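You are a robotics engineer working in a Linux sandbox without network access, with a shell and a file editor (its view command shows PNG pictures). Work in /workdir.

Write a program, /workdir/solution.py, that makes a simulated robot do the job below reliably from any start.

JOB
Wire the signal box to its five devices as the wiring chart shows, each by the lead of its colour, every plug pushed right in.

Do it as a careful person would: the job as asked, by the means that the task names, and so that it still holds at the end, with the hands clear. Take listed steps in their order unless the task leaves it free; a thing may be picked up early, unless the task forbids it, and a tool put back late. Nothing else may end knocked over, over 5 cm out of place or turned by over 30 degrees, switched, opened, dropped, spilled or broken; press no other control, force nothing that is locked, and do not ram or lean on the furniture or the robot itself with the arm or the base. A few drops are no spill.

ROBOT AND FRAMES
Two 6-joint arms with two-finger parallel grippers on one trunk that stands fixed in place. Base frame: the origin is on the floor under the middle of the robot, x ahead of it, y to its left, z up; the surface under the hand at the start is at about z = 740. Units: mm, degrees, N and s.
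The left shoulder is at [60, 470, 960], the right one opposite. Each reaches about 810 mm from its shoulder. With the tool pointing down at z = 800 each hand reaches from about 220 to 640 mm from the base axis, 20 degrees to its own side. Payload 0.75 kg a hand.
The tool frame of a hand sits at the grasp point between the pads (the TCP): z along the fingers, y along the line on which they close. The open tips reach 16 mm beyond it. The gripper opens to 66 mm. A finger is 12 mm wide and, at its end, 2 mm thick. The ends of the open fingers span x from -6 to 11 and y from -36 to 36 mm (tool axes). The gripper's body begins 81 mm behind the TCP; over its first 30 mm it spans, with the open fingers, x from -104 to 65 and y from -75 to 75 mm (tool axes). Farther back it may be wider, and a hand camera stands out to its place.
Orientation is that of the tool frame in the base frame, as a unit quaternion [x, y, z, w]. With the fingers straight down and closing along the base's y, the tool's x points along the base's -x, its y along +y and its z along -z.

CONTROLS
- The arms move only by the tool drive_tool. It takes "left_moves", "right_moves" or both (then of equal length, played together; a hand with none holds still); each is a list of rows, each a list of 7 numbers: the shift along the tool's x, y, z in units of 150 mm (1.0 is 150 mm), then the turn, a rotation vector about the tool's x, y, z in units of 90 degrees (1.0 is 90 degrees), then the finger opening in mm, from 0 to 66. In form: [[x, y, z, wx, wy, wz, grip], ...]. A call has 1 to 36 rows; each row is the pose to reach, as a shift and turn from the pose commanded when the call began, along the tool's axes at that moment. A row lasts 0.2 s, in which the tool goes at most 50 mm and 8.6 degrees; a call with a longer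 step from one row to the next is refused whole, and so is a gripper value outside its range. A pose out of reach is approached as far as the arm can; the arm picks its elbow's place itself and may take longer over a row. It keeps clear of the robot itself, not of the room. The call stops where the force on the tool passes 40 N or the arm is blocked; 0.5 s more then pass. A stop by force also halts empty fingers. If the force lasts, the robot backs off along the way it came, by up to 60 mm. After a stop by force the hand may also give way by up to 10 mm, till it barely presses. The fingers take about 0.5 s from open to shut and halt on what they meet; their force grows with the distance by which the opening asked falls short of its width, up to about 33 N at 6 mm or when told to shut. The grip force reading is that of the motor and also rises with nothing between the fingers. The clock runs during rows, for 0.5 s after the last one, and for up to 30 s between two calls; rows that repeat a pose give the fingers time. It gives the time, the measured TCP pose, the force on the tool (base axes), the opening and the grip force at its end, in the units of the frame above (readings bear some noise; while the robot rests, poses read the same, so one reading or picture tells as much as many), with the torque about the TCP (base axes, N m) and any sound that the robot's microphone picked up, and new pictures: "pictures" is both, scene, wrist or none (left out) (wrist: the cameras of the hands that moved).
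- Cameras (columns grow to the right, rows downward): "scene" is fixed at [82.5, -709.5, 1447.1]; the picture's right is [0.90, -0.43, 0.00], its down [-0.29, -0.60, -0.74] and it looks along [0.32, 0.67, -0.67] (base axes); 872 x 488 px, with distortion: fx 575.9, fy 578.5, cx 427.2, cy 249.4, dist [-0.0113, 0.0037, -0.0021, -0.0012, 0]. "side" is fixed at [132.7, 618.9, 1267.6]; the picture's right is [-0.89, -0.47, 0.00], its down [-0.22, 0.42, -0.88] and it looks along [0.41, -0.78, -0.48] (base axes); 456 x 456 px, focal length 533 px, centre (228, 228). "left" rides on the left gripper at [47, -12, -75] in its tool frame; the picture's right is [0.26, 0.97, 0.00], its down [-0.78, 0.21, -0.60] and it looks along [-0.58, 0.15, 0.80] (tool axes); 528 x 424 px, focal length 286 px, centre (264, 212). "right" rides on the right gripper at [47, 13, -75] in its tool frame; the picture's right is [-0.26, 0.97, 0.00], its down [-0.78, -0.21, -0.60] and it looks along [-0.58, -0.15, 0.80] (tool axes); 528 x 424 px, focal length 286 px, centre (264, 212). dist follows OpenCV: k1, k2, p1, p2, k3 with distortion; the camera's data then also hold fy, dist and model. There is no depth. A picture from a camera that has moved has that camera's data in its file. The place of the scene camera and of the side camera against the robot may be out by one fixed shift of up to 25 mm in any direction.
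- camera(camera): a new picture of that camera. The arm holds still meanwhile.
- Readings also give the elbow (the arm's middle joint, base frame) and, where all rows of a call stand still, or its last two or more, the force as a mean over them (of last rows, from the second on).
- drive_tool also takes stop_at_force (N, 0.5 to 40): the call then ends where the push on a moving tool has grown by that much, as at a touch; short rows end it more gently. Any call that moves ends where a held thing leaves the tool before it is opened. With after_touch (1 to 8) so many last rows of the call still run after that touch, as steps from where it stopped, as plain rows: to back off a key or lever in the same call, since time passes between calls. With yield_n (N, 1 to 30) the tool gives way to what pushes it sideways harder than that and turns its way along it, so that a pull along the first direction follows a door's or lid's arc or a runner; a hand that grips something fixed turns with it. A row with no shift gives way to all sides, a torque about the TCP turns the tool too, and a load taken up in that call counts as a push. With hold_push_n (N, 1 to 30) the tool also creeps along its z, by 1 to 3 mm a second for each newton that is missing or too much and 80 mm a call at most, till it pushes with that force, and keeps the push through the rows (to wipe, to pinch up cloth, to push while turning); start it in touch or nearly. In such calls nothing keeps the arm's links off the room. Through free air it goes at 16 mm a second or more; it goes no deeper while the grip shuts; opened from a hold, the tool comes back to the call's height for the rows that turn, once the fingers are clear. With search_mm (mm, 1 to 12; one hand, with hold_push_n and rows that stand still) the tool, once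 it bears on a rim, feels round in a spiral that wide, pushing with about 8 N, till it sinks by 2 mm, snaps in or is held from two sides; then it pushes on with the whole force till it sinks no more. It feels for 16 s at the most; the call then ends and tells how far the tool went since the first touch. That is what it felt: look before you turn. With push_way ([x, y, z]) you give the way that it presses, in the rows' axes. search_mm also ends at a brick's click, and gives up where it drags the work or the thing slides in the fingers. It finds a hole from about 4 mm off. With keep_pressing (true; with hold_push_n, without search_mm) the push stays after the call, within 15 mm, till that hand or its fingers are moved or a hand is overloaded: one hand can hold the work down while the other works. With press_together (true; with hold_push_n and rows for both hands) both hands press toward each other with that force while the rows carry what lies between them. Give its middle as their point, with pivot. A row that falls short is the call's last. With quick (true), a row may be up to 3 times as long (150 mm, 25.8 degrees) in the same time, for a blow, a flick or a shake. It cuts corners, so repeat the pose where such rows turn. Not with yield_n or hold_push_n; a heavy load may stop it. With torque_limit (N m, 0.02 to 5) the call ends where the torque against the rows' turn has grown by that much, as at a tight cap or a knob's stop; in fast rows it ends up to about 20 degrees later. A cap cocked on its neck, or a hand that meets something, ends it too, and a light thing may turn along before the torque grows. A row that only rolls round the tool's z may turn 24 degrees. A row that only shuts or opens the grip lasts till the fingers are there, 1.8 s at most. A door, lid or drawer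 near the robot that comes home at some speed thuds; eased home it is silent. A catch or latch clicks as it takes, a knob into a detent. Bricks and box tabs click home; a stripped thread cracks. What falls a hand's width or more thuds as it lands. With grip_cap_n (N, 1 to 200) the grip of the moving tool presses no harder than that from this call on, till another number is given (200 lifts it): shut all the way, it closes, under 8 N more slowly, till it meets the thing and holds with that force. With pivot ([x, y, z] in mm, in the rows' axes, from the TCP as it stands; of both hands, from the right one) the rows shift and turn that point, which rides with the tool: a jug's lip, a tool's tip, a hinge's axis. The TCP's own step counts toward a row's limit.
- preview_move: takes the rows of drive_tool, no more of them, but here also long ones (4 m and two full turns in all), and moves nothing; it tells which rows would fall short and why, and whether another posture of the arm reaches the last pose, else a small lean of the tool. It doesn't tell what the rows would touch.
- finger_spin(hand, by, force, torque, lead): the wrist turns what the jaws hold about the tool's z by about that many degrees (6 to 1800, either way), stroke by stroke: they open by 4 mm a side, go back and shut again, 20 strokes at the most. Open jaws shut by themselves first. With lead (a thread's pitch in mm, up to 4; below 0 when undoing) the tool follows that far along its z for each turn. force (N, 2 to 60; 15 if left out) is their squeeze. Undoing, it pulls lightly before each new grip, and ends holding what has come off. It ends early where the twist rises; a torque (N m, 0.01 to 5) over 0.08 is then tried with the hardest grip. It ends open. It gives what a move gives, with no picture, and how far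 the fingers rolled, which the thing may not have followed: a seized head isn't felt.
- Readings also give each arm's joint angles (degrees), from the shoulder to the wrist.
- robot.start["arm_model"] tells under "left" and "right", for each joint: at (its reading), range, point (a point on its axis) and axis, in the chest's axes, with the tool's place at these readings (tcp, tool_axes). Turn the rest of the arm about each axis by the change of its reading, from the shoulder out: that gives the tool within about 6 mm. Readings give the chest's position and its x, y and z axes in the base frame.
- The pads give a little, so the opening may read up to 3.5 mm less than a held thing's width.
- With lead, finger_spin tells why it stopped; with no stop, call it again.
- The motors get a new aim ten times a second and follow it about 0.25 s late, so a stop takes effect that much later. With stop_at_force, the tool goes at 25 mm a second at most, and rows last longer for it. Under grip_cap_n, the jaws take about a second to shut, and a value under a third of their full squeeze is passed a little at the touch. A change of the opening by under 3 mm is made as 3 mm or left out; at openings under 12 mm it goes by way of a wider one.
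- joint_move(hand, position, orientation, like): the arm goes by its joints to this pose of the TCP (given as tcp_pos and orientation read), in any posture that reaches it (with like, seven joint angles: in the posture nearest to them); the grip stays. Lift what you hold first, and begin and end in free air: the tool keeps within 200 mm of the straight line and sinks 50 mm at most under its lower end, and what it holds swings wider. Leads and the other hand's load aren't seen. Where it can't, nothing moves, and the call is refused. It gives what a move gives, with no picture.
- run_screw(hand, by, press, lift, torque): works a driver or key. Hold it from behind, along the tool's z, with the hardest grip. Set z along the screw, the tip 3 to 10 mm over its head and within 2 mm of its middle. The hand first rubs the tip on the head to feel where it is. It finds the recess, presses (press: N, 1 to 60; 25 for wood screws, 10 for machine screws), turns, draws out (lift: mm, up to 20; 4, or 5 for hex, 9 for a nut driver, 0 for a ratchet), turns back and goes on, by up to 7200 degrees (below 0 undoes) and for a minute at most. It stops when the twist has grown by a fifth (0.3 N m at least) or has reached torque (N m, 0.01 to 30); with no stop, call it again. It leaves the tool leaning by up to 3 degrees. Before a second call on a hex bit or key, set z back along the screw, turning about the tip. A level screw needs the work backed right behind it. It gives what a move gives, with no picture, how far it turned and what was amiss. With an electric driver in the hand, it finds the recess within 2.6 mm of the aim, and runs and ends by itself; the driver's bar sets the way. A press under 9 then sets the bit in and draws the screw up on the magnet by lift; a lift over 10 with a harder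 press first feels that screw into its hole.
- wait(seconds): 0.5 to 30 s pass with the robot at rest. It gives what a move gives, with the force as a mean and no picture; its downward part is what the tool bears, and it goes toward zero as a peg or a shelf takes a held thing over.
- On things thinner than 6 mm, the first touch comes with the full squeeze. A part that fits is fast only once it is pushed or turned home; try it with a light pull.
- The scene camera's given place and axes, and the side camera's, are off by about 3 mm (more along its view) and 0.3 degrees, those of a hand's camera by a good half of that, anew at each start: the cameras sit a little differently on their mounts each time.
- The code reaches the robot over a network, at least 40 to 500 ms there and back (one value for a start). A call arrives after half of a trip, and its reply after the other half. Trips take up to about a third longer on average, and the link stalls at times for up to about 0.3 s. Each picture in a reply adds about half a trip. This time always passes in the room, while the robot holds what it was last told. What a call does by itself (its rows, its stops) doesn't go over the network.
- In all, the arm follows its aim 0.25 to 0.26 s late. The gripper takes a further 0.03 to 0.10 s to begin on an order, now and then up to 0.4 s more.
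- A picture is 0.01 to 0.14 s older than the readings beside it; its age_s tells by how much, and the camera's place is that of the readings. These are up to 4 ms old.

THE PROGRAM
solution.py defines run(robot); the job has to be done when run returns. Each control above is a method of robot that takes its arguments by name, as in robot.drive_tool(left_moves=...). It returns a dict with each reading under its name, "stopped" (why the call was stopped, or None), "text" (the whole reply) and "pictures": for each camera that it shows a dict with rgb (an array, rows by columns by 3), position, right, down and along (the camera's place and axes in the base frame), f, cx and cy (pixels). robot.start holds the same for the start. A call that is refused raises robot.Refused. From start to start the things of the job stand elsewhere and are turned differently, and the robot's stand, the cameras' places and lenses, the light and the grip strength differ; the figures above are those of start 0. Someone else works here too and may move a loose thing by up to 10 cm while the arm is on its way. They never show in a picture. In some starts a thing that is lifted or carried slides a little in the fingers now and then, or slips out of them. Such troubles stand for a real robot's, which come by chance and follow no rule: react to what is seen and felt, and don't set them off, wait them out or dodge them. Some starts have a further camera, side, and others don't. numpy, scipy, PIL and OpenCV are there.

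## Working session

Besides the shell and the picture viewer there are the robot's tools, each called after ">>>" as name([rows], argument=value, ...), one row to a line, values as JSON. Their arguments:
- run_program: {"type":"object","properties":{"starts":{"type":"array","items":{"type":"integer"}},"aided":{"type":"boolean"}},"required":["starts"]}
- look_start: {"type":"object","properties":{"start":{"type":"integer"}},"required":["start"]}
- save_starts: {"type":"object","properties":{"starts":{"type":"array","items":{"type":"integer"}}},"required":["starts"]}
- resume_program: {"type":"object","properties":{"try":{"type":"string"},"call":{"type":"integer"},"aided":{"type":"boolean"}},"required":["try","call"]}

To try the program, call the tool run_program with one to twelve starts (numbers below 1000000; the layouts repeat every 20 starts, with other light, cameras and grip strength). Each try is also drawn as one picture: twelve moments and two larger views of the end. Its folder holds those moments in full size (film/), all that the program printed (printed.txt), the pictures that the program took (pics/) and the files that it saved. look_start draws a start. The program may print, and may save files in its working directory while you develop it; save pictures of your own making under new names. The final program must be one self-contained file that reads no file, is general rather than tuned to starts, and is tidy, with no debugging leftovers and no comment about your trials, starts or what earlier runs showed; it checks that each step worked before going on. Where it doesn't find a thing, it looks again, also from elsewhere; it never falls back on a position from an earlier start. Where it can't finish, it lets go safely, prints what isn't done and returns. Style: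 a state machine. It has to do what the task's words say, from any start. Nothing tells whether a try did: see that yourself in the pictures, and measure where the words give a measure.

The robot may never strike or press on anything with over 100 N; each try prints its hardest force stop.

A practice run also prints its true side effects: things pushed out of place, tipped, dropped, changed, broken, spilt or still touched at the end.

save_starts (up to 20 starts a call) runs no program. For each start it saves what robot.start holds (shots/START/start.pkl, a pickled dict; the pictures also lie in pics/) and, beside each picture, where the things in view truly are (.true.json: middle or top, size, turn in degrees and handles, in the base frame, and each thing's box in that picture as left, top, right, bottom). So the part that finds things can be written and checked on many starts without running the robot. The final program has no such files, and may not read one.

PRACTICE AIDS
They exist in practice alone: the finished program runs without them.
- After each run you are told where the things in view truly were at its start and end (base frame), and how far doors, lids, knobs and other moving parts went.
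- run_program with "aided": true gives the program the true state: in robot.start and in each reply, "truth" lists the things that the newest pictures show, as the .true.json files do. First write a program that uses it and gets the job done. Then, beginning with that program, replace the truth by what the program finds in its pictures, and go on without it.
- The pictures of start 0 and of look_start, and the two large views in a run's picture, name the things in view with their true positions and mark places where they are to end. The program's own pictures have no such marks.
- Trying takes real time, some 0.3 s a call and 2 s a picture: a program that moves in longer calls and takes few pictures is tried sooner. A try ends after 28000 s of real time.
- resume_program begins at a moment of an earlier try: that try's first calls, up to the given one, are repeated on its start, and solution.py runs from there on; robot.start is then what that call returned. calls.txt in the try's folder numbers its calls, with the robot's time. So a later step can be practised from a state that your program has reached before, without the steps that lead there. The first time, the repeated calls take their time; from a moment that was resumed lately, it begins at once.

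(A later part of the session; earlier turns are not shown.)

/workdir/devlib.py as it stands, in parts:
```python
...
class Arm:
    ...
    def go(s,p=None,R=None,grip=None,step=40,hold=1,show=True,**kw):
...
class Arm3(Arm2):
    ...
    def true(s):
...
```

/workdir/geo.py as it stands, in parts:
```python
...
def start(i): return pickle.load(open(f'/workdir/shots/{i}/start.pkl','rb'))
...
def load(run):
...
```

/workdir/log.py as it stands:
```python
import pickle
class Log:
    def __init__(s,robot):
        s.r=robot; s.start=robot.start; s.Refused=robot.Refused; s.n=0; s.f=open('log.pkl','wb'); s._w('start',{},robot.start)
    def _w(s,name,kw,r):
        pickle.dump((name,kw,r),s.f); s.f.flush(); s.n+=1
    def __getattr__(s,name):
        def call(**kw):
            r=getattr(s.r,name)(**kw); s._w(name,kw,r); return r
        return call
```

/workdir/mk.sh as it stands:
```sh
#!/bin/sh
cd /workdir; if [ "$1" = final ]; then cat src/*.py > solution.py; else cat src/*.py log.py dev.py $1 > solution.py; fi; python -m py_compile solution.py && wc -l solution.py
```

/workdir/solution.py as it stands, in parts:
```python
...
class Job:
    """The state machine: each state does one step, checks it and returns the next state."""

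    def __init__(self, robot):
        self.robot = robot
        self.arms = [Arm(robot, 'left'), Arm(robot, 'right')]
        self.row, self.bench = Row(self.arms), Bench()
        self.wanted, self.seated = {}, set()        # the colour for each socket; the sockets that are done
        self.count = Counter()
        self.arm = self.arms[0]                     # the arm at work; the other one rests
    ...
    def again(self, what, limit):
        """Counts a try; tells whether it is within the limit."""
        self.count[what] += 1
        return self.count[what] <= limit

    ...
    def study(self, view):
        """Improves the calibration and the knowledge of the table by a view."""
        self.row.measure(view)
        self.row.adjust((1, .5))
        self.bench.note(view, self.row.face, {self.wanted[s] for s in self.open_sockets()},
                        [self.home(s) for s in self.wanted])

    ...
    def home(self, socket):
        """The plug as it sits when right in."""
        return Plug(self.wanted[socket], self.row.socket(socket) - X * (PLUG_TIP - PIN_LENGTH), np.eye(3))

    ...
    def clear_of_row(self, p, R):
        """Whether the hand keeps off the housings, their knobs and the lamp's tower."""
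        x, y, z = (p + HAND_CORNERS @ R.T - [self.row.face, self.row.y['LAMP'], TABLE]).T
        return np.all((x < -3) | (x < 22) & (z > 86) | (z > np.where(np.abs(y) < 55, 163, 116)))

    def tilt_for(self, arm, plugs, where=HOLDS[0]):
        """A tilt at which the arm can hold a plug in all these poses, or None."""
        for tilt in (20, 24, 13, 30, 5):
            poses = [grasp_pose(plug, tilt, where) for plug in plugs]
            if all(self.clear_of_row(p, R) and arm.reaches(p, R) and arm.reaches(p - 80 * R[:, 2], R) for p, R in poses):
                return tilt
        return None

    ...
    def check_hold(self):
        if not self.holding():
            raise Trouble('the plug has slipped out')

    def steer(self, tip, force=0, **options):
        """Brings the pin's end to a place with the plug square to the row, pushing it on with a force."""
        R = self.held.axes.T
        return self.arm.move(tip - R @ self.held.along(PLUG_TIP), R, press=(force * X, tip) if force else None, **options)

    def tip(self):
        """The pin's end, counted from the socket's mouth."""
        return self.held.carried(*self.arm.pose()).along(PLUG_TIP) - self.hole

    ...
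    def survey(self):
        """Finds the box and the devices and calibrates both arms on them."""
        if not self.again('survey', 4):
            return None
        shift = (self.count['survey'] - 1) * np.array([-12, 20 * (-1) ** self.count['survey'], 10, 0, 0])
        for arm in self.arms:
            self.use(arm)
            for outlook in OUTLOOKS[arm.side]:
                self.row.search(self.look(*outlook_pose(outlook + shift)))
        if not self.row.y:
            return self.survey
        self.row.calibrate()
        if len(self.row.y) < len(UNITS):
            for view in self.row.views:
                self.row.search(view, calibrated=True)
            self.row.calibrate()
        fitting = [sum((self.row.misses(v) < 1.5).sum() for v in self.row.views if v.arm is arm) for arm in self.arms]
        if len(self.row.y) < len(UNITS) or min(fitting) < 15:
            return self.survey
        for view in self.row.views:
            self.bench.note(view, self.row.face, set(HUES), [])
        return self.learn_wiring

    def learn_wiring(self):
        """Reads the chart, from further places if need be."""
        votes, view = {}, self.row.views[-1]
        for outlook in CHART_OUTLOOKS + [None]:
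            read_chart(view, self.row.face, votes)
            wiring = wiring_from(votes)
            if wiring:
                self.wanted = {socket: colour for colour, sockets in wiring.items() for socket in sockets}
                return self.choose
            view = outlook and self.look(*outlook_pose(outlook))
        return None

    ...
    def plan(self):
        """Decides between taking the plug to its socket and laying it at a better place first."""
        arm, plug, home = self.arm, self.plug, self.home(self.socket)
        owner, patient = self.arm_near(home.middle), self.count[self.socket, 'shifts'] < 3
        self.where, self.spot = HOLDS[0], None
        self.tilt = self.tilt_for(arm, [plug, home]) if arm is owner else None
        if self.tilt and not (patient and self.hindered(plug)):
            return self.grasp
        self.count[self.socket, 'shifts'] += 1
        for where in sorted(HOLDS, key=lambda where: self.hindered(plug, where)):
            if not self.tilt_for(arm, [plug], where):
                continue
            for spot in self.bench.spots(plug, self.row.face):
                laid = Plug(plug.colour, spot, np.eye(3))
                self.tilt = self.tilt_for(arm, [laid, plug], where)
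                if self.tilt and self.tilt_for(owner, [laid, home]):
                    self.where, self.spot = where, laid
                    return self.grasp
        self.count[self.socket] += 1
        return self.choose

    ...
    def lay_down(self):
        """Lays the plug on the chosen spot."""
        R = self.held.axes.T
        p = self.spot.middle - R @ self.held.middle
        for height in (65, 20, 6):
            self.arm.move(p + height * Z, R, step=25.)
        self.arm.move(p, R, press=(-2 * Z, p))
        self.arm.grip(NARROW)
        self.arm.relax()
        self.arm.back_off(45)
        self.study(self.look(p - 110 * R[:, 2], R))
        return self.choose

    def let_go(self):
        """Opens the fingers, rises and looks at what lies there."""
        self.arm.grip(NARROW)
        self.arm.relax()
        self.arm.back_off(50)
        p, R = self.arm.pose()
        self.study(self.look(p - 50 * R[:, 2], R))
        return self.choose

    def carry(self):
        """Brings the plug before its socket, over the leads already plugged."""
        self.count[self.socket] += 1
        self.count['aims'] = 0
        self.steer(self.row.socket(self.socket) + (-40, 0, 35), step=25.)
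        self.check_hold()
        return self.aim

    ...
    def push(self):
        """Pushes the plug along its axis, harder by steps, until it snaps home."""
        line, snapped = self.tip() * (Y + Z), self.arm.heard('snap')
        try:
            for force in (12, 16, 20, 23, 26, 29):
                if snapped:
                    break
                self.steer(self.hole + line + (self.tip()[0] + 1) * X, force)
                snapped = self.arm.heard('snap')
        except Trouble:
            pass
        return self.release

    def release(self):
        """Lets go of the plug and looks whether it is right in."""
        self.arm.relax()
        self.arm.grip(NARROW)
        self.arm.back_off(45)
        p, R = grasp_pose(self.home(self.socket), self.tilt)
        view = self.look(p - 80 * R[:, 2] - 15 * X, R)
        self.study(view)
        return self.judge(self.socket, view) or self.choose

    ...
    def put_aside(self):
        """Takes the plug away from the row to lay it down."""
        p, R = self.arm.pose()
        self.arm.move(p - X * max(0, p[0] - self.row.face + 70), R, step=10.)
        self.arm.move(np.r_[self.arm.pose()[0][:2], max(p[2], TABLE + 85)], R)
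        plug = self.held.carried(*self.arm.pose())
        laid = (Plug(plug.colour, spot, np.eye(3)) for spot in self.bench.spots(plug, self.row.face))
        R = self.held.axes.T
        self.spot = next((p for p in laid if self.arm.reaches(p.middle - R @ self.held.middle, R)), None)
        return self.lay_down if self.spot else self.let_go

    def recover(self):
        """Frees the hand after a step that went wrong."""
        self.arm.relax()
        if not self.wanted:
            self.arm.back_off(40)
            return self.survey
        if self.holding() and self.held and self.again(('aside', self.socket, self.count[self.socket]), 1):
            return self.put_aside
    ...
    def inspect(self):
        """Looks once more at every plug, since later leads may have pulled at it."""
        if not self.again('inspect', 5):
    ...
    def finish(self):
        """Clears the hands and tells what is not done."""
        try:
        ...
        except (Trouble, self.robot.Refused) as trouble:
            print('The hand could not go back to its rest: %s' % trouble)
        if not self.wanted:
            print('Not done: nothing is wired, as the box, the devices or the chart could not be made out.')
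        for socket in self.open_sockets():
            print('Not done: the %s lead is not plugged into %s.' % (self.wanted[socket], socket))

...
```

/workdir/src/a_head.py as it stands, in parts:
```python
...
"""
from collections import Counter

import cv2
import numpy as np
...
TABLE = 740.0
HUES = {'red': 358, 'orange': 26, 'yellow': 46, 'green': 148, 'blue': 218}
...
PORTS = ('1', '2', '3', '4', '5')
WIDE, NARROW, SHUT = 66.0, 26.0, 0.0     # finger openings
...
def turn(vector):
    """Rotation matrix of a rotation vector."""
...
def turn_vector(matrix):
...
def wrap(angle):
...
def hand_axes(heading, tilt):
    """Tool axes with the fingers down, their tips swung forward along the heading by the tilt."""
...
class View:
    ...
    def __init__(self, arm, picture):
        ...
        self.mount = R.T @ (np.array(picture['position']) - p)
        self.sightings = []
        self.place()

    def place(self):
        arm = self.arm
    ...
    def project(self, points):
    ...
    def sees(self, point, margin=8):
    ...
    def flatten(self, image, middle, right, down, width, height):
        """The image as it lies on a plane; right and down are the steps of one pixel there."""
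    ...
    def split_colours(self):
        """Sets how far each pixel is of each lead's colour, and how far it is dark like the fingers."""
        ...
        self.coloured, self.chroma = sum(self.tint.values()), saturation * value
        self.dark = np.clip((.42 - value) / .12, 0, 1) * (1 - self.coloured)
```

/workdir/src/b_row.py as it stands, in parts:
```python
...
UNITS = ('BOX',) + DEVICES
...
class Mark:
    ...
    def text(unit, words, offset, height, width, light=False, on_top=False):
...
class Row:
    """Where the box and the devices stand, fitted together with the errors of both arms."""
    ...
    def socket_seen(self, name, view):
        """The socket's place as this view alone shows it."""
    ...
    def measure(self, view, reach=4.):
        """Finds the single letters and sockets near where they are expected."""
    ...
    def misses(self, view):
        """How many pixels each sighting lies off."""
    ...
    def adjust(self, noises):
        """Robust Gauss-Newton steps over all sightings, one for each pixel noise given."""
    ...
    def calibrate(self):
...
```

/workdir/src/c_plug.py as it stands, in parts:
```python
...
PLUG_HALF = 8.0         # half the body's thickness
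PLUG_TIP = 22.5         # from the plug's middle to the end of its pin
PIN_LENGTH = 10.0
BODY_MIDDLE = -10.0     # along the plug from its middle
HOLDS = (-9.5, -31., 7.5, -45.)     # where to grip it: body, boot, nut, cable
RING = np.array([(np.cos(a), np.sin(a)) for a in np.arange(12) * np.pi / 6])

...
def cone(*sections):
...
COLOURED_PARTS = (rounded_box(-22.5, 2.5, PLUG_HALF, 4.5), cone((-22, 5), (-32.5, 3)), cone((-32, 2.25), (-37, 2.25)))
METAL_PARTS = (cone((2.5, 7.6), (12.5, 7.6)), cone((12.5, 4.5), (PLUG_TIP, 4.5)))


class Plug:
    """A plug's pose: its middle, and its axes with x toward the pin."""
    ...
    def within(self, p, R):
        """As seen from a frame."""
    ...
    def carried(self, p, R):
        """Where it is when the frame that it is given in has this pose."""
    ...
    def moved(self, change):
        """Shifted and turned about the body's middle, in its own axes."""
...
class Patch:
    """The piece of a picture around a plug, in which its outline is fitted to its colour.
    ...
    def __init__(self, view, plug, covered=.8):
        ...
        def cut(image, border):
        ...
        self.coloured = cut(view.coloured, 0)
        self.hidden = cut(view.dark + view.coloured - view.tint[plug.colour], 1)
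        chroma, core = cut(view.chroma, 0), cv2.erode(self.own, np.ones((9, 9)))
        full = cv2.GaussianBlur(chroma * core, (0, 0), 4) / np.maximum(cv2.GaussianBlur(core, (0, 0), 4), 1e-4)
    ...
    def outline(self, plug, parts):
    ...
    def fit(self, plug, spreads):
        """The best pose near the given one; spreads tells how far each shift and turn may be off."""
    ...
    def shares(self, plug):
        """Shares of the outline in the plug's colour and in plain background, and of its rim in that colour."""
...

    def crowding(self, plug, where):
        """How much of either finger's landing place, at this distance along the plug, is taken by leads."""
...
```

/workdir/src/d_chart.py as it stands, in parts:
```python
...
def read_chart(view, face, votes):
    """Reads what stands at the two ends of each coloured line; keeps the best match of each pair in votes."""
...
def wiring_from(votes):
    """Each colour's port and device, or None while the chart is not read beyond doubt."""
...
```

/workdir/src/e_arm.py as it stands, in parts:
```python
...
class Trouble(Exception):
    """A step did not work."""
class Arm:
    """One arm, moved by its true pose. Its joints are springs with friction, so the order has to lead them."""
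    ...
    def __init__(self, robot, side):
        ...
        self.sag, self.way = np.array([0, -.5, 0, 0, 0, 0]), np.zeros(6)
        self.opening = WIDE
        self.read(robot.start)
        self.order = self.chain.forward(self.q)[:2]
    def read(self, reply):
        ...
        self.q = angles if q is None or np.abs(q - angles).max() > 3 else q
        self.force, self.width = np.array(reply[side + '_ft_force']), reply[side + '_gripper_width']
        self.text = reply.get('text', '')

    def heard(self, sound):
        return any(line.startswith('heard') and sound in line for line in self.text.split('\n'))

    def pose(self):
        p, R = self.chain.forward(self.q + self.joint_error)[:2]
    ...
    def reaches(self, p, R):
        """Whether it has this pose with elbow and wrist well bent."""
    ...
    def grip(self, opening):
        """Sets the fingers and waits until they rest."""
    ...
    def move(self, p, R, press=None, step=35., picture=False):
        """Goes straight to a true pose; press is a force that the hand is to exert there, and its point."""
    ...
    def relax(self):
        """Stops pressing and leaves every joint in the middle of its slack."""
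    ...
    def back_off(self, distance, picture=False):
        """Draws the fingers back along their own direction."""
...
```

```bash
cd /workdir && cp -r src old/src_ctx3 && python - <<'E'
import re
def sub(f,a,b):
    s=open(f).read(); assert s.count(a)==1,(f,a,s.count(a)); open(f,'w').write(s.replace(a,b))
f='src/a_head.py'
sub(f,"from collections import Counter\n","from collections import Counter\nfrom functools import lru_cache\n")
sub(f,"""        self.dark = np.clip((.42 - value) / .12, 0, 1) * (1 - self.coloured)
""","""        self.dark = np.clip((.42 - value) / .12, 0, 1) * (1 - self.coloured)

    def keep_common(self, other):
        \"\"\"Keeps only colour that another view has at the same pixels: that of a thing in the fingers.\"\"\"
        self.tint = {name: np.minimum(tint, other.tint[name]) for name, tint in self.tint.items()}
""")
f='src/c_plug.py'
sub(f,"HOLDS = (-9.5, -31., 7.5, -45.)     # where to grip it: body, boot, nut, cable\n","HOLDS = BODY, BOOT, NUT, CABLE = -9.5, -31., 7.5, -45.     # where to grip it\nLEAD_LENGTH = 440.0\n")
sub(f,"METAL_PARTS = (cone((2.5, 7.6), (12.5, 7.6)), cone((12.5, 4.5), (PLUG_TIP, 4.5)))\n","")
sub(f,"""        self.hidden = cut(view.dark + view.coloured - view.tint[plug.colour], 1)
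""","""        self.hidden = cut(view.dark + view.coloured - view.tint[plug.colour], 1)
""")
s=open(f).read()
i=s.index("    def crowding(self, plug, where):")
s=s[:i]+'''    def zone(self, plug, along, across):
        return self.outline(plug, [np.array([(x - .3 * z, y, z) for x in along for y in across for z in (-5, 7)])])

    def crowding(self, plug, where):
        """How much of either finger's landing place, at this distance along the plug, is taken by leads."""
        free = 1 - cv2.dilate(self.outline(plug, COLOURED_PARTS + (cone((-37, 2.25), (-55, 2.25)),)), np.ones((7, 7)))
        return max(cv2.mean(self.coloured, free * self.zone(plug, (where - 7, where + 7), (8 * side, 16 * side)))[0]
                   for side in (-1, 1))

    def crossing(self, plug, first, last):
        """How much of a stretch of the plug lies under other leads."""
        return cv2.mean(self.coloured - self.own, self.zone(plug, (first, last), (-8, 8)))[0]


class Find(Plug):
    """A plug on the table, with what one view tells about it."""

    def __init__(self, plug, patch):
        super().__init__(plug.colour, plug.middle, plug.axes)
        self.view = patch.view
        self.own, bare, spill = patch.shares(plug)
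        self.sure = self.own > .6 and bare < .27 and spill < .2
        self.likely = self.sure or self.own > .25 and bare < .15
        self.crossed = patch.crossing(plug, -22, 12) > .06
        self.pinching = {where: patch.crowding(plug, where) for where in HOLDS}
        for where in (BOOT, CABLE):
            self.pinching[where] += 2 * patch.crossing(plug, where - 8, where + 8)


def plugs_on_table(view, colour, face):
    """The plugs of a colour that lie in view, before the row's face."""
    size, level = 500, TABLE + PLUG_HALF
    middle = np.array([face - size / 2 - 8, view.t[1], level])
    flat = view.flatten(view.tint[colour], middle, X, Y, size, size)
    depth = cv2.distanceTransform(cv2.morphologyEx(np.uint8(flat > .5), cv2.MORPH_CLOSE, np.ones((3, 3))), cv2.DIST_L2, 5)
    depth, found = cv2.GaussianBlur(depth, (0, 0), 1.5), []
    for _ in range(6):
        _, top, _, at = cv2.minMaxLoc(depth)
        if top < 3.6:
            break
        cv2.circle(depth, at, 15, 0, -1)
        body = middle + np.r_[np.array(at) - (size - 1) / 2, 0]
        if np.linalg.norm(body - view.t) > 420 or body[0] - view.t[0] > 2.2 * (view.t[2] - level):
            continue
        guesses = [Plug(colour, body - BODY_MIDDLE * R[:, 0], R) for R in (turn(Z * h) for h in range(0, 360, 20))]
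        patch = Patch(view, guesses[0])
        guess = max(guesses, key=patch.score)
        plug = max((patch.fit(guess.moved(np.r_[np.zeros(5), flip]), (8, 8, 0, 0, 0, 30)) for flip in (0, 180)), key=patch.score)
        found.append(Find(plug, patch))
    return [plug for plug in found if plug.likely]


class Bench:
    """What lies loose on the table, as last seen."""
    MIDDLE, STEP, SIZE = np.array([380, -120, TABLE + 3]), 2., (181, 501)

    def __init__(self):
        self.plugs = []     # the newest first
        self.leads = np.zeros(self.SIZE[::-1], bool)
        self.bends = {}     # where each lead's bend lay at first

    def note(self, view, face, colours, homes):
        """Takes in a view; plugs are looked for in the given colours, and not at their homes."""
        def flat(image):
            return view.flatten(image, self.MIDDLE, self.STEP * X, self.STEP * Y, *self.SIZE)
        self.leads = np.where(flat(1 - view.dark) > .7, flat(view.coloured) > .3, self.leads)
        self.plugs = [p for p in self.plugs if p.colour in colours
                      and not (view.sees(p.along(BODY_MIDDLE), 20) and Patch(view, p).shares(p)[1] > .6)]
        for plug in (p for colour in colours for p in plugs_on_table(view, colour, face)):
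            body = plug.along(BODY_MIDDLE)
            radius = 16 * view.f / np.linalg.norm(body - view.t)
            if any(np.linalg.norm(view.project(home.along(BODY_MIDDLE)) - view.project(body)) < radius
                   for home in homes if home.colour == plug.colour):
                continue
            twins = [p for p in self.plugs if p.colour == plug.colour and np.linalg.norm(p.along(BODY_MIDDLE) - body) < 14]
            if not any(p.sure > plug.sure or p.view is view and (p.sure, p.own) > (plug.sure, plug.own) for p in twins):
                self.plugs = [plug] + [p for p in self.plugs if p not in twins]
        for colour in colours:
            pair = self.best(colour, 2)
            if len(pair) == 2:
                self.bends.setdefault(colour, np.mean([p.along(-LEAD_LENGTH / 2) for p in pair], axis=0))

    def best(self, colour, number):
        return sorted((p for p in self.plugs if p.colour == colour), key=lambda p: not p.sure)[:number]

    def forget(self, plug):
        self.plugs = [p for p in self.plugs if p is not plug]

    def spots(self, plug, face, keep_off=()):
        """Poses to lay the plug in, turned as its lead would have it; the free and near ones first."""
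        def cell(point):
            return np.round((point - self.MIDDLE)[..., :2] / self.STEP + (np.array(self.SIZE) - 1) / 2).astype(int)
        free = np.uint8(~self.leads)
        for other in self.plugs:
            cv2.line(free, cell(other.along(-20)).tolist(), cell(other.along(18)).tolist(), 0, 8)
        for course in keep_off:
            cv2.polylines(free, [np.int32(cell(course))], False, 0, 12)
        room = cv2.distanceTransform(free, cv2.DIST_L2, 5) * self.STEP
        spots = np.array([(x, y, TABLE + PLUG_HALF) for x in np.arange(350, face - 85, 10) for y in range(-520, 280, 10)])
        drawn = spots - plug.along(-170)
        headings = np.arctan2(drawn[:, 1], drawn[:, 0]).clip(-.6, .6)
        ways = np.c_[np.cos(headings), np.sin(headings), 0 * headings]
        least = np.min([room[tuple(cell(spots + ways * along).T[::-1])] for along in (-25, -10, 5, 20)], axis=0)
        for i in np.argsort(np.linalg.norm(spots - plug.middle, axis=1) - 15 * np.minimum(least, 28)):
            yield Plug(plug.colour, spots[i], turn(Z * np.degrees(headings[i])))


def overhang(home, point):
    """How far fingers at the point would reach into the room of a plug at its home."""
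    return max(0, min(point[0] - home.along(-58)[0], 48 - abs(point[1] - home.middle[1])))


class Sequence:
    """Finds the order of work in which the fewest loose plugs come to lie under leads plugged before them.

    homes and loose give the plug of each socket; done is a frozen set of sockets.
    """

    def __init__(self, homes, loose, bends):
        self.homes, self.loose, self.bends = homes, loose, bends
        self.pairs = {colour: frozenset(s for s in homes if homes[s].colour == colour) for colour in HUES}
        self.threat, self.best = lru_cache(None)(self.threat), lru_cache(None)(self.best)

    def course(self, colour, done):
        """Points along a lead, whose slack stays on the side where its bend lay."""
        ends = [self.homes[s] if s in done else self.loose.get(s, self.homes[s]) for s in self.pairs[colour]]
        first, last = (end.along(-55) for end in ends)
        middle = (first + last) / 2
        way = self.bends.get(colour, middle) - middle - 100 * X
        apex = min((middle + way * far / np.linalg.norm(way) for far in range(0, 220, 10)),
                   key=lambda p: abs(np.linalg.norm(p - first) + np.linalg.norm(p - last) + 70 - LEAD_LENGTH))
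        corners = ends[0].middle, first, apex, last, ends[1].middle
        return np.concatenate([np.linspace(a, b, 20) for a, b in zip(corners, corners[1:])])

    def threat(self, socket, colour, done):
        """How much a lead with these sockets done hinders the plug for the socket."""
        plug, home = self.loose[socket], self.homes[socket]
        threat = sum(min(overhang(self.homes[s], plug.along(BODY)) / 10, 1) for s in done)
        if colour == plug.colour:
            mate, = self.pairs[colour] - {socket}
            if done or mate not in self.loose:
                return threat + .1 * (socket in PORTS)
            beside = self.loose[mate].middle[1]
            return .4 * ((home.middle[1] - beside) * np.sign(beside - plug.middle[1]) > 30)
        if done:
            apart = min(np.linalg.norm((self.course(colour, done) - plug.along(along))[:, :2], axis=1).min()
                        for along in (-25, -10, 5))
            threat += np.clip((38 - apart) / 28, 0, 1)
        return threat

    def risk(self, socket, done):
        return sum(self.threat(socket, colour, done & pair) for colour, pair in self.pairs.items())

    def after(self, socket, done):
        """The least risk, and its order, of going on with this socket."""
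        risk, order = self.best(done | {socket})
        return risk + self.risk(socket, done), (socket,) + order

    def best(self, done):
        return min((self.after(s, done) for s in self.loose if s not in done), default=(0, ()))


'''
open(f,'w').write(s)
f='src/e_arm.py'
sub(f,"""        self.opening = WIDE
        self.read(robot.start)""","""        self.opening, self.snapped = WIDE, False
        self.read(robot.start)""")
sub(f,"""        self.force, self.width = np.array(reply[side + '_ft_force']), reply[side + '_gripper_width']
        self.text = reply.get('text', '')

    def heard(self, sound):
        return any(line.startswith('heard') and sound in line for line in self.text.split('\\n'))
""","""        self.width = reply[side + '_gripper_width']
        self.snapped |= any(line.startswith('heard') and 'snap' in line for line in reply.get('text', '').split('\\n'))
""")
E
cat > src/f_job.py <<'E'
# ------------------------------------------------------------------ the job

OUTLOOKS = {  # x, y, z, heading and tilt of the hand
    'left': [(400, 200, 900, 0, 10), (400, 60, 930, -15, 5), (430, 110, 860, -5, 20)],
    'right': [(400, -420, 900, 0, 10), (400, -270, 930, 15, 5), (400, -130, 890, 10, 15), (335, -140, 1010, 5, 22)]}
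CHART_OUTLOOKS = [(370, -130, 1000, 15, 22), (370, -130, 1000, -5, 22), (400, -90, 1020, 25, 25), (400, -190, 1020, -10, 25)]
RESTS = {'left': (330, 330, 1000, 0, 10), 'right': (330, -420, 1000, 0, 10)}
TILTS = (20, 24, 13, 30, 5, -8, -20)
ROLL = 20.0             # about the pin, toward the shoulder, for a socket that is else too far
FINGER_REACH = 18.5     # of the closed tips below the grasp point
HAND_CORNERS = np.array([(x, side * y, z) for x, y, z in ((-104, 25, -81), (65, 25, -81), (0, 75, -81), (-6, 16, 18))
                         for side in (-1, 1)])
PROBES = np.array([(0, y, z) for y in np.linspace(-4, 4, 21) for z in np.linspace(-6, 6, 31)])
TRIES = 10


def grasp_pose(plug, tilt, where=BODY):
    R = plug.axes @ hand_axes(0, tilt)
    return plug.along(where) + R[:, 2] * (FINGER_REACH - PLUG_HALF) / (R[:, 2] @ plug.axes[:, 2]), R


def outlook_pose(outlook):
    return np.array(outlook[:3], float), hand_axes(*outlook[3:])


class Job:
    """The state machine: each state does one step, checks it and returns the next state."""

    def __init__(self, robot):
        self.robot = robot
        self.arms = [Arm(robot, 'left'), Arm(robot, 'right')]
        self.row, self.bench = Row(self.arms), Bench()
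        self.wanted, self.seated = {}, set()        # the colour for each socket; the sockets that are done
        self.ways = {}                              # the arm, tilt and roll with which each socket is served
        self.count = Counter()
        self.arm = self.arms[0]                     # the arm at work; the other one rests
        self.plug = self.socket = None              # the task in hand
        self.keep_off = []                          # courses of leads from which the plug is to be taken away
        self.where = self.tilt = self.spot = None   # how it is gripped, and where it is to be laid
        self.held = self.hole = None                # the plug in the hand's frame; the socket's mouth

    def run(self):
        state = self.survey
        while state:
            try:
                state = state()
            except (Trouble, self.robot.Refused):
                state = self.recover if self.again('trouble', 60) else None
        self.finish()

    # ---- helpers

    def again(self, what, limit):
        """Counts a try; tells whether it is within the limit."""
        self.count[what] += 1
        return self.count[what] <= limit

    def once(self, what, socket):
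        """Whether this is asked for the first time since the socket was last tried."""
        return self.again((what, socket, self.count[socket]), 1)

    def use(self, arm):
        if arm is not self.arm:
            self.arm.move(*outlook_pose(RESTS[self.arm.side]))
            self.arm = arm

    def look(self, p, R):
        self.arm.opening = WIDE
        return self.arm.move(p, R, picture=True)

    def study(self, view):
        """Improves the calibration and the knowledge of the table by a view."""
        self.row.measure(view)
        self.row.adjust((1, .5))
        self.bench.note(view, self.row.face, {self.wanted[s] for s in self.open_sockets()}, [self.home(s) for s in self.wanted])
        return view

    def open_sockets(self):
        return [s for s in self.wanted if s not in self.seated]

    def home(self, socket, roll=0):
        """The plug as it sits when right in."""
        return Plug(self.wanted[socket], self.row.socket(socket) - X * (PLUG_TIP - PIN_LENGTH), turn(X * roll))

    def tasks(self):
        """The loose plug for each open socket; a lead's ends keep their order, so that it makes no loop."""
        tasks = {}
        for colour in HUES:
            sockets = [s for s in self.open_sockets() if self.wanted[s] == colour]
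            plugs = self.bench.best(colour, len(sockets))
            apart = np.subtract.outer([p.middle[1] for p in plugs], [self.row.socket(s)[1] for s in sockets])
            tasks.update((sockets[j], plugs[i]) for i, j in zip(*linear_sum_assignment(apart ** 2)))
        return tasks

    def arms_for(self, point):
        """Both arms, the nearer first."""
        return sorted(self.arms, key=lambda arm: abs(arm.chain.points[1, 1] - point[1]))

    def clear_of_row(self, p, R):
        """Whether the hand keeps off the housings, their knobs and the lamp's tower."""
        x, y, z = (p + HAND_CORNERS @ R.T - [self.row.face, self.row.y['LAMP'], TABLE]).T
        return np.all((x < -3) | (x < 22) & (z > 86) | (z > np.where(np.abs(y) < 55, 163, 116)))

    def tilt_for(self, arm, plugs, where=BODY):
        """A tilt at which the arm can hold a plug in all these poses, or None."""
        for tilt in TILTS:
            poses = [grasp_pose(plug, tilt, where) for plug in plugs]
            if all(self.clear_of_row(p, R) and arm.reaches(p, R) and arm.reaches(p - 80 * R[:, 2], R) for p, R in poses):
                return tilt
        return None

    def way_for(self, plugs, socket, arms):
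        """An arm, tilt and roll by which a plug in any of these poses gets to the socket, or None."""
        y = self.row.socket(socket)[1]
        for roll, arm in ((roll, arm) for roll in (0, ROLL) for arm in arms):
            side = np.sign(arm.chain.points[1, 1] - y)
            if not (roll and any(0 < side * (self.row.socket(s)[1] - y) < 60 for s in self.wanted)):
                tilt = self.tilt_for(arm, plugs + [self.home(socket, -side * roll)])
                if tilt:
                    return arm, tilt, -side * roll
        return None

    def hindrance(self, plug, where):
        """How far leads and other plugs are in the way of the fingers; up to 1 they are not."""
        fingers = [plug.along(where) + side * 13 * plug.axes[:, 1] for side in (-1, 1)]
        pins = [other.along(along) for other in self.bench.plugs if other is not plug and other.sure for along in (7, 17)]
        return max(1, plug.pinching[where] / .07 + sum(overhang(self.home(s), plug.along(where)) for s in self.seated) / 4
                   + 2 * any(np.linalg.norm(pin - finger) < 10 for pin in pins for finger in fingers))

    def hindered(self, plug):
        return plug.crossed or self.hindrance(plug, BODY) > 1

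    def holding(self):
        return self.arm.opening == SHUT and self.arm.width > (12 if self.where == BODY else .8)

    def check_hold(self):
        if not self.holding():
            raise Trouble('the plug has slipped out')

    def steer(self, tip, force=0, **options):
        """Brings the pin's end to a place with the plug square to the row, pushing it on with a force."""
        R = turn(X * self.ways[self.socket][2]) @ self.held.axes.T
        return self.arm.move(tip - R @ self.held.along(PLUG_TIP), R, press=(force * X, tip) if force else None, **options)

    def tip(self):
        """The pin's end, counted from the socket's mouth."""
        return self.held.carried(*self.arm.pose()).along(PLUG_TIP) - self.hole

    def gap(self, socket):
        """Looks how far the plug stands out of the socket; None if none is seen there."""
        arm, tilt, roll = self.ways[socket]
        self.use(arm)
        home = self.home(socket, roll)
        p, R = grasp_pose(home, tilt)
        patch = Patch(self.study(self.look(p - 80 * R[:, 2] - 15 * X, R)), home, covered=0)
        guess = max((home.moved(np.r_[-out, np.zeros(5)]) for out in (0, 4, 8)), key=patch.score)
        plug = patch.fit(guess, (5, 1, .5, 0, 1, 3))
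        own, bare, _ = patch.shares(plug)
        return home.middle[0] - plug.middle[0] if own > .5 and bare < .25 else None

    def judge(self, socket, snapped):
        """Notes whether the socket is done; returns the state that pushes again if that is in doubt."""
        self.seated.discard(socket)
        gap = self.gap(socket)
        if gap is not None and gap < 1 and (snapped or self.count[socket, 'pushes']):
            self.seated.add(socket)
        elif gap is not None and self.again((socket, 'pushes'), 6):
            _, self.tilt, roll = self.ways[socket]
            self.socket, self.plug = socket, self.home(socket, roll).moved(np.r_[-max(gap, 0), np.zeros(5)])
            return self.regrasp
        return None

    def close_on(self, plug):
        """Sets the fingers astride the plug and closes them; tells whether they hold it alone."""
        arm, (p, R) = self.arm, grasp_pose(plug, self.tilt, self.where)
        arm.opening = NARROW
        for back in (45, 28, 18, 4):
            arm.move(p - back * R[:, 2], R, step=15.)
        if isinstance(plug, Find):
            arm.move(p, R, press=(-4 * Z, p))
            arm.relax()
        else:
            arm.move(p, R)
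        if (p - arm.pose()[0]) @ R[:, 2] < 8:
            arm.grip(SHUT)
        at, axes = arm.pose()
        middle = plug.middle + axes[:, 1] * ((at - plug.along(self.where)) @ axes[:, 1])
        self.held = Plug(plug.colour, middle, axes @ R.T @ plug.axes).within(at, axes)
        arm.snapped = False
        return self.holding() and arm.width < 16.8

    # ---- states

    def survey(self):
        """Finds the box and the devices and calibrates both arms on them."""
        if not self.again('survey', 4):
            return None
        shift = (self.count['survey'] - 1) * np.array([-12, 20 * (-1) ** self.count['survey'], 10, 0, 0])
        for arm in self.arms:
            self.use(arm)
            for outlook in OUTLOOKS[arm.side]:
                self.row.search(self.look(*outlook_pose(outlook + shift)))
        if not self.row.y:
            return self.survey
        self.row.calibrate()
        if len(self.row.y) < len(UNITS):
            for view in self.row.views:
                self.row.search(view, calibrated=True)
            self.row.calibrate()
        fitting = [sum((self.row.misses(v) < 1.5).sum() for v in self.row.views if v.arm is arm) for arm in self.arms]
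        if len(self.row.y) < len(UNITS) or min(fitting) < 15:
            return self.survey
        for view in self.row.views:
            self.bench.note(view, self.row.face, set(HUES), [])
        return self.learn_wiring

    def learn_wiring(self):
        """Reads the chart, from further places if need be."""
        votes, view = {}, self.row.views[-1]
        for outlook in CHART_OUTLOOKS + [None]:
            read_chart(view, self.row.face, votes)
            wiring = wiring_from(votes)
            if wiring:
                self.wanted = {socket: colour for colour, sockets in wiring.items() for socket in sockets}
                return self.choose
            view = outlook and self.look(*outlook_pose(outlook))
        return None

    def choose(self):
        """Picks the next socket; a plug that its lead would cover is first taken out of the way."""
        sockets = [s for s in self.open_sockets() if self.count[s] < TRIES]
        tasks = {s: plug for s, plug in self.tasks().items() if s in sockets}
        for self.socket in sockets:
            self.plug = tasks.get(self.socket)
            if self.plug and not self.plug.sure and self.once('peer', self.socket):
                return self.peer
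            if not (self.plug and self.plug.sure) and self.once('search', self.socket):
                return self.search
        if not tasks:
            self.count.update({s: 2 for s in sockets})
            return self.choose if sockets else self.inspect
        sequence, done = Sequence({s: self.home(s) for s in self.wanted}, tasks, self.bench.bends), frozenset(self.seated)
        first = min(tasks, key=lambda s: sequence.after(s, done)[0] + .3 * self.count[s]
                    + .3 * self.hindered(tasks[s]) + (not tasks[s].sure))
        order = sequence.after(first, done)[1]
        self.socket, self.keep_off = first, []
        for i, socket in enumerate(order):
            plug, stages = tasks[socket], (done | {first}, done | set(order[:i]))
            if (i and min(sequence.risk(socket, stage) for stage in stages) > sequence.risk(socket, done) + .6
                    and plug.sure and not self.hindered(plug) and not self.count[socket, 'shifts']):
                self.socket = socket
                self.keep_off = [sequence.course(colour, stage) for stage in stages
                                 for colour, pair in sequence.pairs.items() if pair & stage and colour != plug.colour]
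                break
        self.plug = tasks[self.socket]
        return self.approach

    def search(self):
        """Looks over the table for a missing plug, from other places each time."""
        colour = self.wanted[self.socket]
        middle = np.mean([self.row.socket(s)[1] for s in self.wanted if self.wanted[s] == colour])
        x, z, heading = [(350, 930, 0), (420, 880, 20), (300, 900, -20)][self.count[self.socket, 'searches'] % 3]
        self.count[self.socket, 'searches'] += 1
        for y in sorted(range(-520, 300, 115), key=lambda y: abs(y - middle)):
            self.use(self.arms_for((x, y))[0])
            self.study(self.look(*outlook_pose((x, y, z, heading, 5))))
            if sum(p.sure for p in self.bench.best(colour, 2)) >= sum(self.wanted[s] == colour for s in self.open_sockets()):
                break
        return self.choose

    def peer(self):
        """Looks at a half hidden plug from its sides."""
        plug, arm = self.plug, self.arms_for(self.plug.middle)[0]
        for heading in (35, -35):
            aside = Plug(plug.colour, plug.middle, turn(Z * heading))
            tilt = self.tilt_for(arm, [aside], CABLE)
            if tilt:
                self.use(arm)
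                p, R = grasp_pose(aside, tilt, CABLE)
                self.study(self.look(p - 95 * R[:, 2], R))
        return self.choose

    def approach(self):
        """Takes a close look at the plug, along the way that the fingers will go."""
        plug, socket, arms = self.plug, self.socket, self.arms_for(self.row.socket(self.socket))
        way = self.way_for([plug], socket, arms)
        options = ((arm, where, self.tilt_for(arm, [plug], where)) for where in HOLDS for arm in ([way[0]] if way else arms))
        arm, where, tilt = next((option for option in options if option[2]), (None,) * 3)
        if arm is None or not self.again((socket, 'looks', self.count[socket]), 6):
            self.bench.forget(plug)
            self.count[socket] += 1
            return self.choose
        self.use(arm)
        p, R = grasp_pose(plug, tilt, where)
        view = self.study(self.look(p - 85 * R[:, 2], R))
        self.bench.forget(plug)
        seen = [p for p in self.bench.plugs if p.colour == plug.colour and p.view is view
                and np.linalg.norm(p.middle - plug.middle) < 25]
        self.plug = next((p for p in seen if p.sure), None)
        if self.plug:
            return self.plan if abs(wrap(self.plug.heading - plug.heading)) < 25 else self.choose
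        patch = Patch(view, plug)
        self.plug = Find(patch.fit(plug, (2, 2, 0, 0, 0, 5)), patch)
        if not self.plug.likely:
            return self.choose
        self.plug.sure = plug.sure
        self.bench.plugs = [self.plug] + [p for p in self.bench.plugs if p not in seen]
        return self.plan

    def plan(self):
        """Decides between taking the plug to its socket and laying it at a better place first."""
        arm, plug, socket = self.arm, self.plug, self.socket
        way = self.way_for([plug], socket, [arm])
        if way and not self.keep_off and (not self.hindered(plug) or self.count[socket, 'shifts'] % 4 == 3):
            self.ways[socket], self.tilt, self.where, self.spot = way, way[1], BODY, None
            return self.grasp
        self.count[socket, 'shifts'] += 1
        self.count[socket] += self.count[socket, 'shifts'] > 6
        for where in sorted(HOLDS, key=lambda where: self.hindrance(plug, where) + 2 * self.count[socket, where]):
            for spot in self.bench.spots(plug, self.row.face, self.keep_off) if self.tilt_for(arm, [plug], where) else ():
                self.tilt = self.tilt_for(arm, [spot, plug], where)
                strays = [spot.moved(np.array([0, 10, 0, 0, 0, -20]) * side) for side in (-1, 1)]
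                if self.tilt and self.way_for(strays, socket, self.arms):
                    self.where, self.spot = where, spot
                    return self.grasp
        self.count[socket] += 1
        return self.choose

    def grasp(self):
        """Takes the plug up from the table, drawing it out first from under what hinders it."""
        arm, plug, hindered = self.arm, self.plug, self.hindered(self.plug)
        self.bench.forget(plug)
        self.count[self.socket, self.where] += hindered
        if not self.close_on(plug):
            self.count[self.socket] += 1
            return self.let_go
        if hindered and self.where != NUT:
            p, R = arm.pose()
            arm.move(p + 4 * Z, R)
            arm.move(p + 4 * Z - 30 * plug.axes[:, 0], R, step=10.)
        arm.back_off(70)
        self.check_hold()
        return self.carry if self.spot is None else self.lay_down

    def lay_down(self):
        """Lays the plug on the chosen spot."""
        R = self.spot.axes @ self.held.axes.T
        p = self.spot.middle - R @ self.held.middle
        for height in (65, 20, 6):
            self.arm.move(p + height * Z, R, step=25.)
        self.arm.move(p, R, press=(-2 * Z, p))
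        return self.let_go

    def let_go(self):
        """Opens the fingers, rises and looks at what lies there."""
        self.arm.relax()
        self.arm.grip(NARROW)
        p, R = self.arm.pose()
        above = p + R[:, 2] * (TABLE + 130 - p[2]) / R[2, 2]
        self.arm.move((p + above) / 2, R, step=20.)
        self.study(self.look(above, R))
        return self.choose

    def carry(self):
        """Brings the plug before its socket, over the leads already plugged."""
        self.count[self.socket] += 1
        self.count['aims'] = self.count[self.socket, 'pushes'] = 0
        self.steer(self.row.socket(self.socket) + (-40, 0, 35), step=25.)
        self.check_hold()
        return self.aim

    def aim(self):
        """Measures the plug in the fingers, against two backgrounds, and the socket."""
        self.count['aims'] += 1
        socket = self.row.socket(self.socket)
        if self.count['aims'] > 1:
            self.steer(socket - 26 * X, step=10.)
        aside = 12 * (-1) ** (self.count['aims'] + 1) * np.sign(self.arm.chain.points[1, 1] - socket[1])
        other = self.steer(socket + (-36, aside, 32), step=15., picture=True)
        view = self.steer(socket - 26 * X, step=15., picture=True)
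        self.check_hold()
        self.row.measure(view)
        self.row.adjust((1, .5))
        self.hole = self.row.socket_seen(self.socket, view)
        view.keep_common(other)
        expected = self.held.carried(view.hand, view.hand_axes)
        patch = Patch(view, expected, covered=0)
        plug = patch.fit(expected, (3, 2, 1, 0, 2, 4))
        if self.count['aims'] > 1 or np.linalg.norm(plug.middle - expected.middle) > 3:
            plug = patch.fit(plug, (6, 2, 4, 0, 6, 4))
        self.held = plug.within(view.hand, view.hand_axes)
        gripped = view.hand + view.hand_axes[:, 2] * (FINGER_REACH - PLUG_HALF) - plug.along(BODY)
        if patch.shares(plug)[0] < .75 or np.linalg.norm(gripped) > 8 or self.count['aims'] > 2:
            return self.put_aside
        return self.feel

    def feel(self):
        """Tries the pin at the socket; each time it meets the face, the likeliest place left comes next."""
        chance = np.exp(-((PROBES / (1, 1.3, 1.8)) ** 2).sum(1) / 2 / self.count['aims'])
        slant = X + .25 * Y * np.sign(self.arm.chain.points[1, 1] - self.hole[1])    # keeps the waist turning one way
        for _ in range(7 * self.count['aims']):
            offset = PROBES[chance.argmax()]
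            for depth in (-15, -9, -4, 3):
                self.steer(self.hole + offset + depth * slant, step=6.)
            self.check_hold()
            for force in (6, 11):
                self.steer(self.hole + offset + (self.tip()[0] + 1) * X, force)
                if self.tip()[0] > 4:
                    return self.push
            for place, weight in ((self.tip(), .95), (offset, .4)):
                chance *= 1 - weight * np.exp(-(np.linalg.norm((PROBES - place)[:, 1:], axis=1) / 1.3) ** 3)
        return self.aim

    def push(self):
        """Pushes the plug along its axis, harder by steps, until it snaps home."""
        line = self.tip() * (Y + Z)
        try:
            for force in (12, 16, 20, 23, 26, 29):
                if not self.arm.snapped:
                    self.steer(self.hole + line + (self.tip()[0] + 1) * X, force)
        except Trouble:
            pass
        return self.release

    def release(self):
        """Lets go of the plug and looks whether it is right in."""
        self.arm.relax()
        self.arm.grip(NARROW)
        self.arm.back_off(45)
        return self.judge(self.socket, self.arm.snapped) or self.choose

    def regrasp(self):
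        """Takes a new hold on a plug that stands out of its socket."""
        self.where, self.hole = BODY, self.row.socket(self.socket)
        return self.push if self.close_on(self.plug) else self.release

    def put_aside(self):
        """Takes the plug away from the row to lay it down."""
        p, R = self.arm.pose()
        self.arm.move(p - X * max(0, p[0] - self.row.face + 70), R, step=10.)
        self.arm.move(np.r_[self.arm.pose()[0][:2], max(p[2], TABLE + 85)], R)
        for self.spot in self.bench.spots(self.held.carried(*self.arm.pose()), self.row.face):
            R = self.spot.axes @ self.held.axes.T
            if self.arm.reaches(self.spot.middle - R @ self.held.middle, R):
                return self.lay_down
        return self.let_go

    def recover(self):
        """Frees the hand after a step that went wrong."""
        self.arm.relax()
        if not self.wanted:
            self.arm.back_off(40)
            return self.survey
        return self.put_aside if self.holding() and self.held and self.once('aside', self.socket) else self.let_go

    def inspect(self):
        """Looks once more at every plug, since later leads may have pulled at it."""
        if not self.again('inspect', 8):
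            return None
        for socket in sorted(self.seated, key=lambda s: self.row.socket(s)[1], reverse=self.arm is self.arms[0]):
            state = self.judge(socket, True)
            if socket not in self.seated:
                return state or self.choose
        return None

    def finish(self):
        """Clears the hands and tells what is not done."""
        try:
            self.arm.grip(max(self.arm.opening, NARROW))
            self.arm.back_off(30)
            self.arm.move(*outlook_pose(RESTS[self.arm.side]))
        except (Trouble, self.robot.Refused) as trouble:
            print('The hand could not go back to its rest: %s' % trouble)
        if not self.wanted:
            print('Not done: nothing is wired, as the box, the devices or the chart could not be made out.')
        for socket in self.open_sockets():
            print('Not done: the %s lead is not plugged into %s.' % (self.wanted[socket], socket))


def run(robot):
    Job(robot).run()
E
python - <<'E'
def sub(f,a,b):
    s=open(f).read(); assert s.count(a)==1,(f,a,s.count(a)); open(f,'w').write(s.replace(a,b))
sub('/workdir/src/a_head.py',"""        self.sightings = []
        self.place()
""","""        self.sightings = []
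        self.place()
        self.split_colours()
""")
E
cat > dev.py <<'E'


# ---- development tracing
import time as _time, traceback as _tb, builtins as _b
np.set_printoptions(precision=1, suppress=True, linewidth=200, sign=' ')
TRACE = []
_out = open('states.txt', 'w')
def say(*a): _b.print(*a, file=_out); _out.flush()
def _force(a): return np.array(a.robot.last[a.side + '_ft_force'])
def _wrap_state(name):
    f = getattr(Job, name)
    def g(self, *a):
        n0, t0 = self.robot.n, _time.process_time()
        try:
            r = f(self, *a)
        except Exception as e:
            say('%3d %s TROUBLE %r' % (self.robot.n - 1, name, e))
            if not isinstance(e, Trouble): print(_tb.format_exc())
            raise
        a = self.arm; x = ''; nxt = r and r.__name__
        if name == 'survey': x = '%s %s' % (self.row.face, [(p.colour[0], *np.int32(p.middle[:2]).tolist(), int(p.heading), int(p.sure)) for p in self.bench.plugs])
        if name == 'learn_wiring': x = str(self.wanted)
        if name in ('choose', 'approach') and self.plug and nxt in ('approach', 'plan', 'peer'): x = '%s->%s %s %.0f own %.2f%s%s%s pinch %s' % (self.plug.colour, self.socket, np.int32(self.plug.middle[:2]), self.plug.heading, self.plug.own, '' if self.plug.sure else ' UNSURE', ' CROSSED' * bool(self.plug.crossed), ' AHEAD' * bool(self.keep_off), np.int32(np.array(list(self.plug.pinching.values())) * 100))
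        if nxt == 'search': x = self.socket
        if name == 'plan': x = 'tilt %s where %s ' % (self.tilt, self.where) + ('spot %s %.0f' % (self.spot.middle[:2], self.spot.heading) if self.spot else 'roll %s' % self.ways.get(self.socket, [0] * 3)[2])
        if name in ('grasp', 'regrasp'): x = 'w %.1f' % a.width
        if name == 'aim': x = 'hole %s held %s %s' % ((self.hole - self.row.socket(self.socket))[1:], self.held.middle, turn_vector(hand_axes(0, self.tilt) @ self.held.axes))
        if name in ('feel', 'push'): x = 'tip %s F %s snap %s' % (self.tip(), _force(a), a.snapped)
        say('%3d %s %-8s %2dc %4.1fs > %s  %s' % (self.robot.n - 1, a.side[0], name, self.robot.n - n0, _time.process_time() - t0, nxt, x))
        return r
    g.__name__ = name
    setattr(Job, name, g)
for _n in 'survey learn_wiring choose search peer approach plan grasp lay_down let_go carry aim feel push release regrasp put_aside recover inspect'.split():
    _wrap_state(_n)
_gap = Job.gap
def _g(self, s):
    r = _gap(self, s); say('      gap', s, r if r is None else round(r, 1)); return r
Job.gap = _g
_move = Arm.move
def _m(self, p, R, press=None, step=35., picture=False):
    p0 = self.pose()[0]
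    r = _move(self, p, R, press, step, picture); at, Ra = self.pose()
    TRACE.append(dict(n=self.robot.n - 1, side=self.side, p0=p0, p=p, e=at - p, er=turn_vector(Ra @ R.T), F=_force(self), press=press and press[0], way=self.way.copy(), sag=self.sag.copy(), q=self.q, snap=self.snapped, w=self.width,
                      tip=JOB.tip() if JOB.held is not None and JOB.hole is not None else None, socket=JOB.socket, errors=self.errors.copy(), face=JOB.row.face, ys=dict(JOB.row.y)))
    return r
Arm.move = _m
def run(robot):
    global JOB
    JOB = Job(Log(robot))
    try: JOB.run()
    finally:
        pickle.dump(TRACE, open('trace.pkl', 'wb')); say('END', sorted(JOB.seated)); print('END', len(JOB.seated), JOB.robot.n, 'calls')
E
sed -i 's/pickle.dump((name,kw,r),s.f);/s.last=r; pickle.dump((name,kw,r),s.f);/' log.py; ./mk.sh
```

```text
1367 solution.py
```

```bash
cd /workdir && cat > p1.py <<'E'
from off import *
import json,types
def layout(s):
    P={}
    for f in glob.glob('shots/%d/**/*.true.json'%s,recursive=True):
        j=json.load(open(f))
        for x in (j if isinstance(j,list) else j.get('things',j.get('truth'))):
            if x['name'].endswith('plug'): P[tuple(x['centre'])]=Plug(x['name'][:-5],x['centre'],turn(Z*(x['yaw']+90)))
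    return list(P.values())
W={'4':'red','STOP':'red','5':'orange','LAMP':'orange','3':'yellow','DOOR':'yellow','1':'green','CHUCK':'green','2':'blue','AIR':'blue'}
def job(s):
    J=Job(types.SimpleNamespace(start=geo.start(s)));J.row.face=545.;J.row.y=dict(BOX=-120,DOOR=150,CHUCK=60,AIR=-290,LAMP=-365,STOP=-440);J.wanted=W
    J.bench.plugs=layout(s)
    for p in J.bench.plugs: p.sure=True;p.crossed=False;p.pinching={w:0 for w in HOLDS}
    for c in HUES: J.bench.bends[c]=np.mean([p.along(-220) for p in J.bench.best(c,2)],0)
    return J
if __name__=='__main__':
  for s in range(20):
    J=job(s);t=time.time();T=J.tasks();S=Sequence({s:J.home(s) for s in W},T,J.bench.bends);c,o=S.best(frozenset());t=time.time()-t
    ways={k:J.way_for([T[k]],k,J.arms_for(J.row.socket(k))) for k in o}
    print(s,'%.1fs %.1f'%(t,c),' '.join('%s%s%s'%(k,'(%.1f)'%S.risk(k,frozenset(o[:i])) if S.risk(k,frozenset(o[:i]))>.15 else '','!' if not ways[k] else '' if ways[k][1:]==(20,0) else '[%s%d,%d]'%(ways[k][0].side[0],*ways[k][1:])) for i,k in enumerate(o)))
E
python p1.py
```

```text
0 0.2s 1.3 3 1[l20,-20] DOOR(0.3) 5 2 4 AIR CHUCK LAMP(1.0) STOP
1 0.1s 1.1 1[l20,-20] 4 AIR LAMP 2(0.4) 5 3(0.6)! DOOR CHUCK STOP[r13,20]
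2 0.2s 0.4 5 2(0.3) 3 1[l20,-20] AIR DOOR CHUCK LAMP 4 STOP
3 0.2s 1.0 2 5(1.0) 3 1[l20,-20] AIR[r24,0] DOOR CHUCK LAMP 4 STOP
4 0.2s 2.2 5 3 1[l20,-20] AIR 4 CHUCK DOOR(0.6) LAMP(1.0) 2(0.6) STOP
5 0.2s 2.4 1[l20,-20] 2 AIR STOP[r13,20] LAMP 5(0.2) 3(0.9)! 4(1.1)[r13,0] DOOR CHUCK(0.2)
6 0.2s 0.6 AIR LAMP 5 2(0.5) 3! 1[l20,-20] 4[r13,0] DOOR CHUCK STOP[r13,20]
7 0.2s 1.0 4 AIR LAMP 5 2(0.7) 3 1[l20,-20] DOOR CHUCK STOP
8 0.2s 2.6 4[r13,0] AIR LAMP(0.4) 5 2(0.5) 3 1(1.0) DOOR CHUCK(0.5) STOP[r13,20]
9 0.1s 1.2 3 AIR 4 STOP LAMP 2 5! 1[l20,-20] CHUCK DOOR(1.0)
10 0.2s 0.2 LAMP 2 4 AIR! 5! 3! 1[l20,-20] DOOR CHUCK STOP
11 0.1s 0.9 4 AIR LAMP(0.7) 5 2 3 1[l20,-20] DOOR CHUCK STOP[r13,20]
12 0.1s 1.2 AIR LAMP 2 4[r13,0] 5(1.1) 3 1[l20,-20] DOOR CHUCK STOP[r13,20]
13 0.2s 2.2 AIR DOOR LAMP 5 1(0.4)[l20,-20] 2(0.6) 3 4(0.9) CHUCK STOP
14 0.1s 1.4 5(0.4) 2 3 1[l20,-20] 4 AIR DOOR CHUCK STOP LAMP(1.0)
15 0.1s 2.0 2 AIR 4 LAMP(0.9) 5! 3 1[l20,-20] CHUCK DOOR(1.0) STOP
16 0.2s 2.0 1 2 AIR LAMP 5 3! 4(0.9) DOOR CHUCK(1.0) STOP
17 0.2s 1.5 2 4 AIR LAMP(0.4) 3 5! 1[l20,-20] CHUCK DOOR(1.0) STOP[r13,20]
18 0.2s 0.8 AIR LAMP 4[r13,0] 5 2 3 1[l20,-20] CHUCK DOOR(0.6) STOP
19 0.2s 1.6 1 LAMP 2 4 AIR 5(0.6) 3! DOOR CHUCK(1.0) STOP
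```

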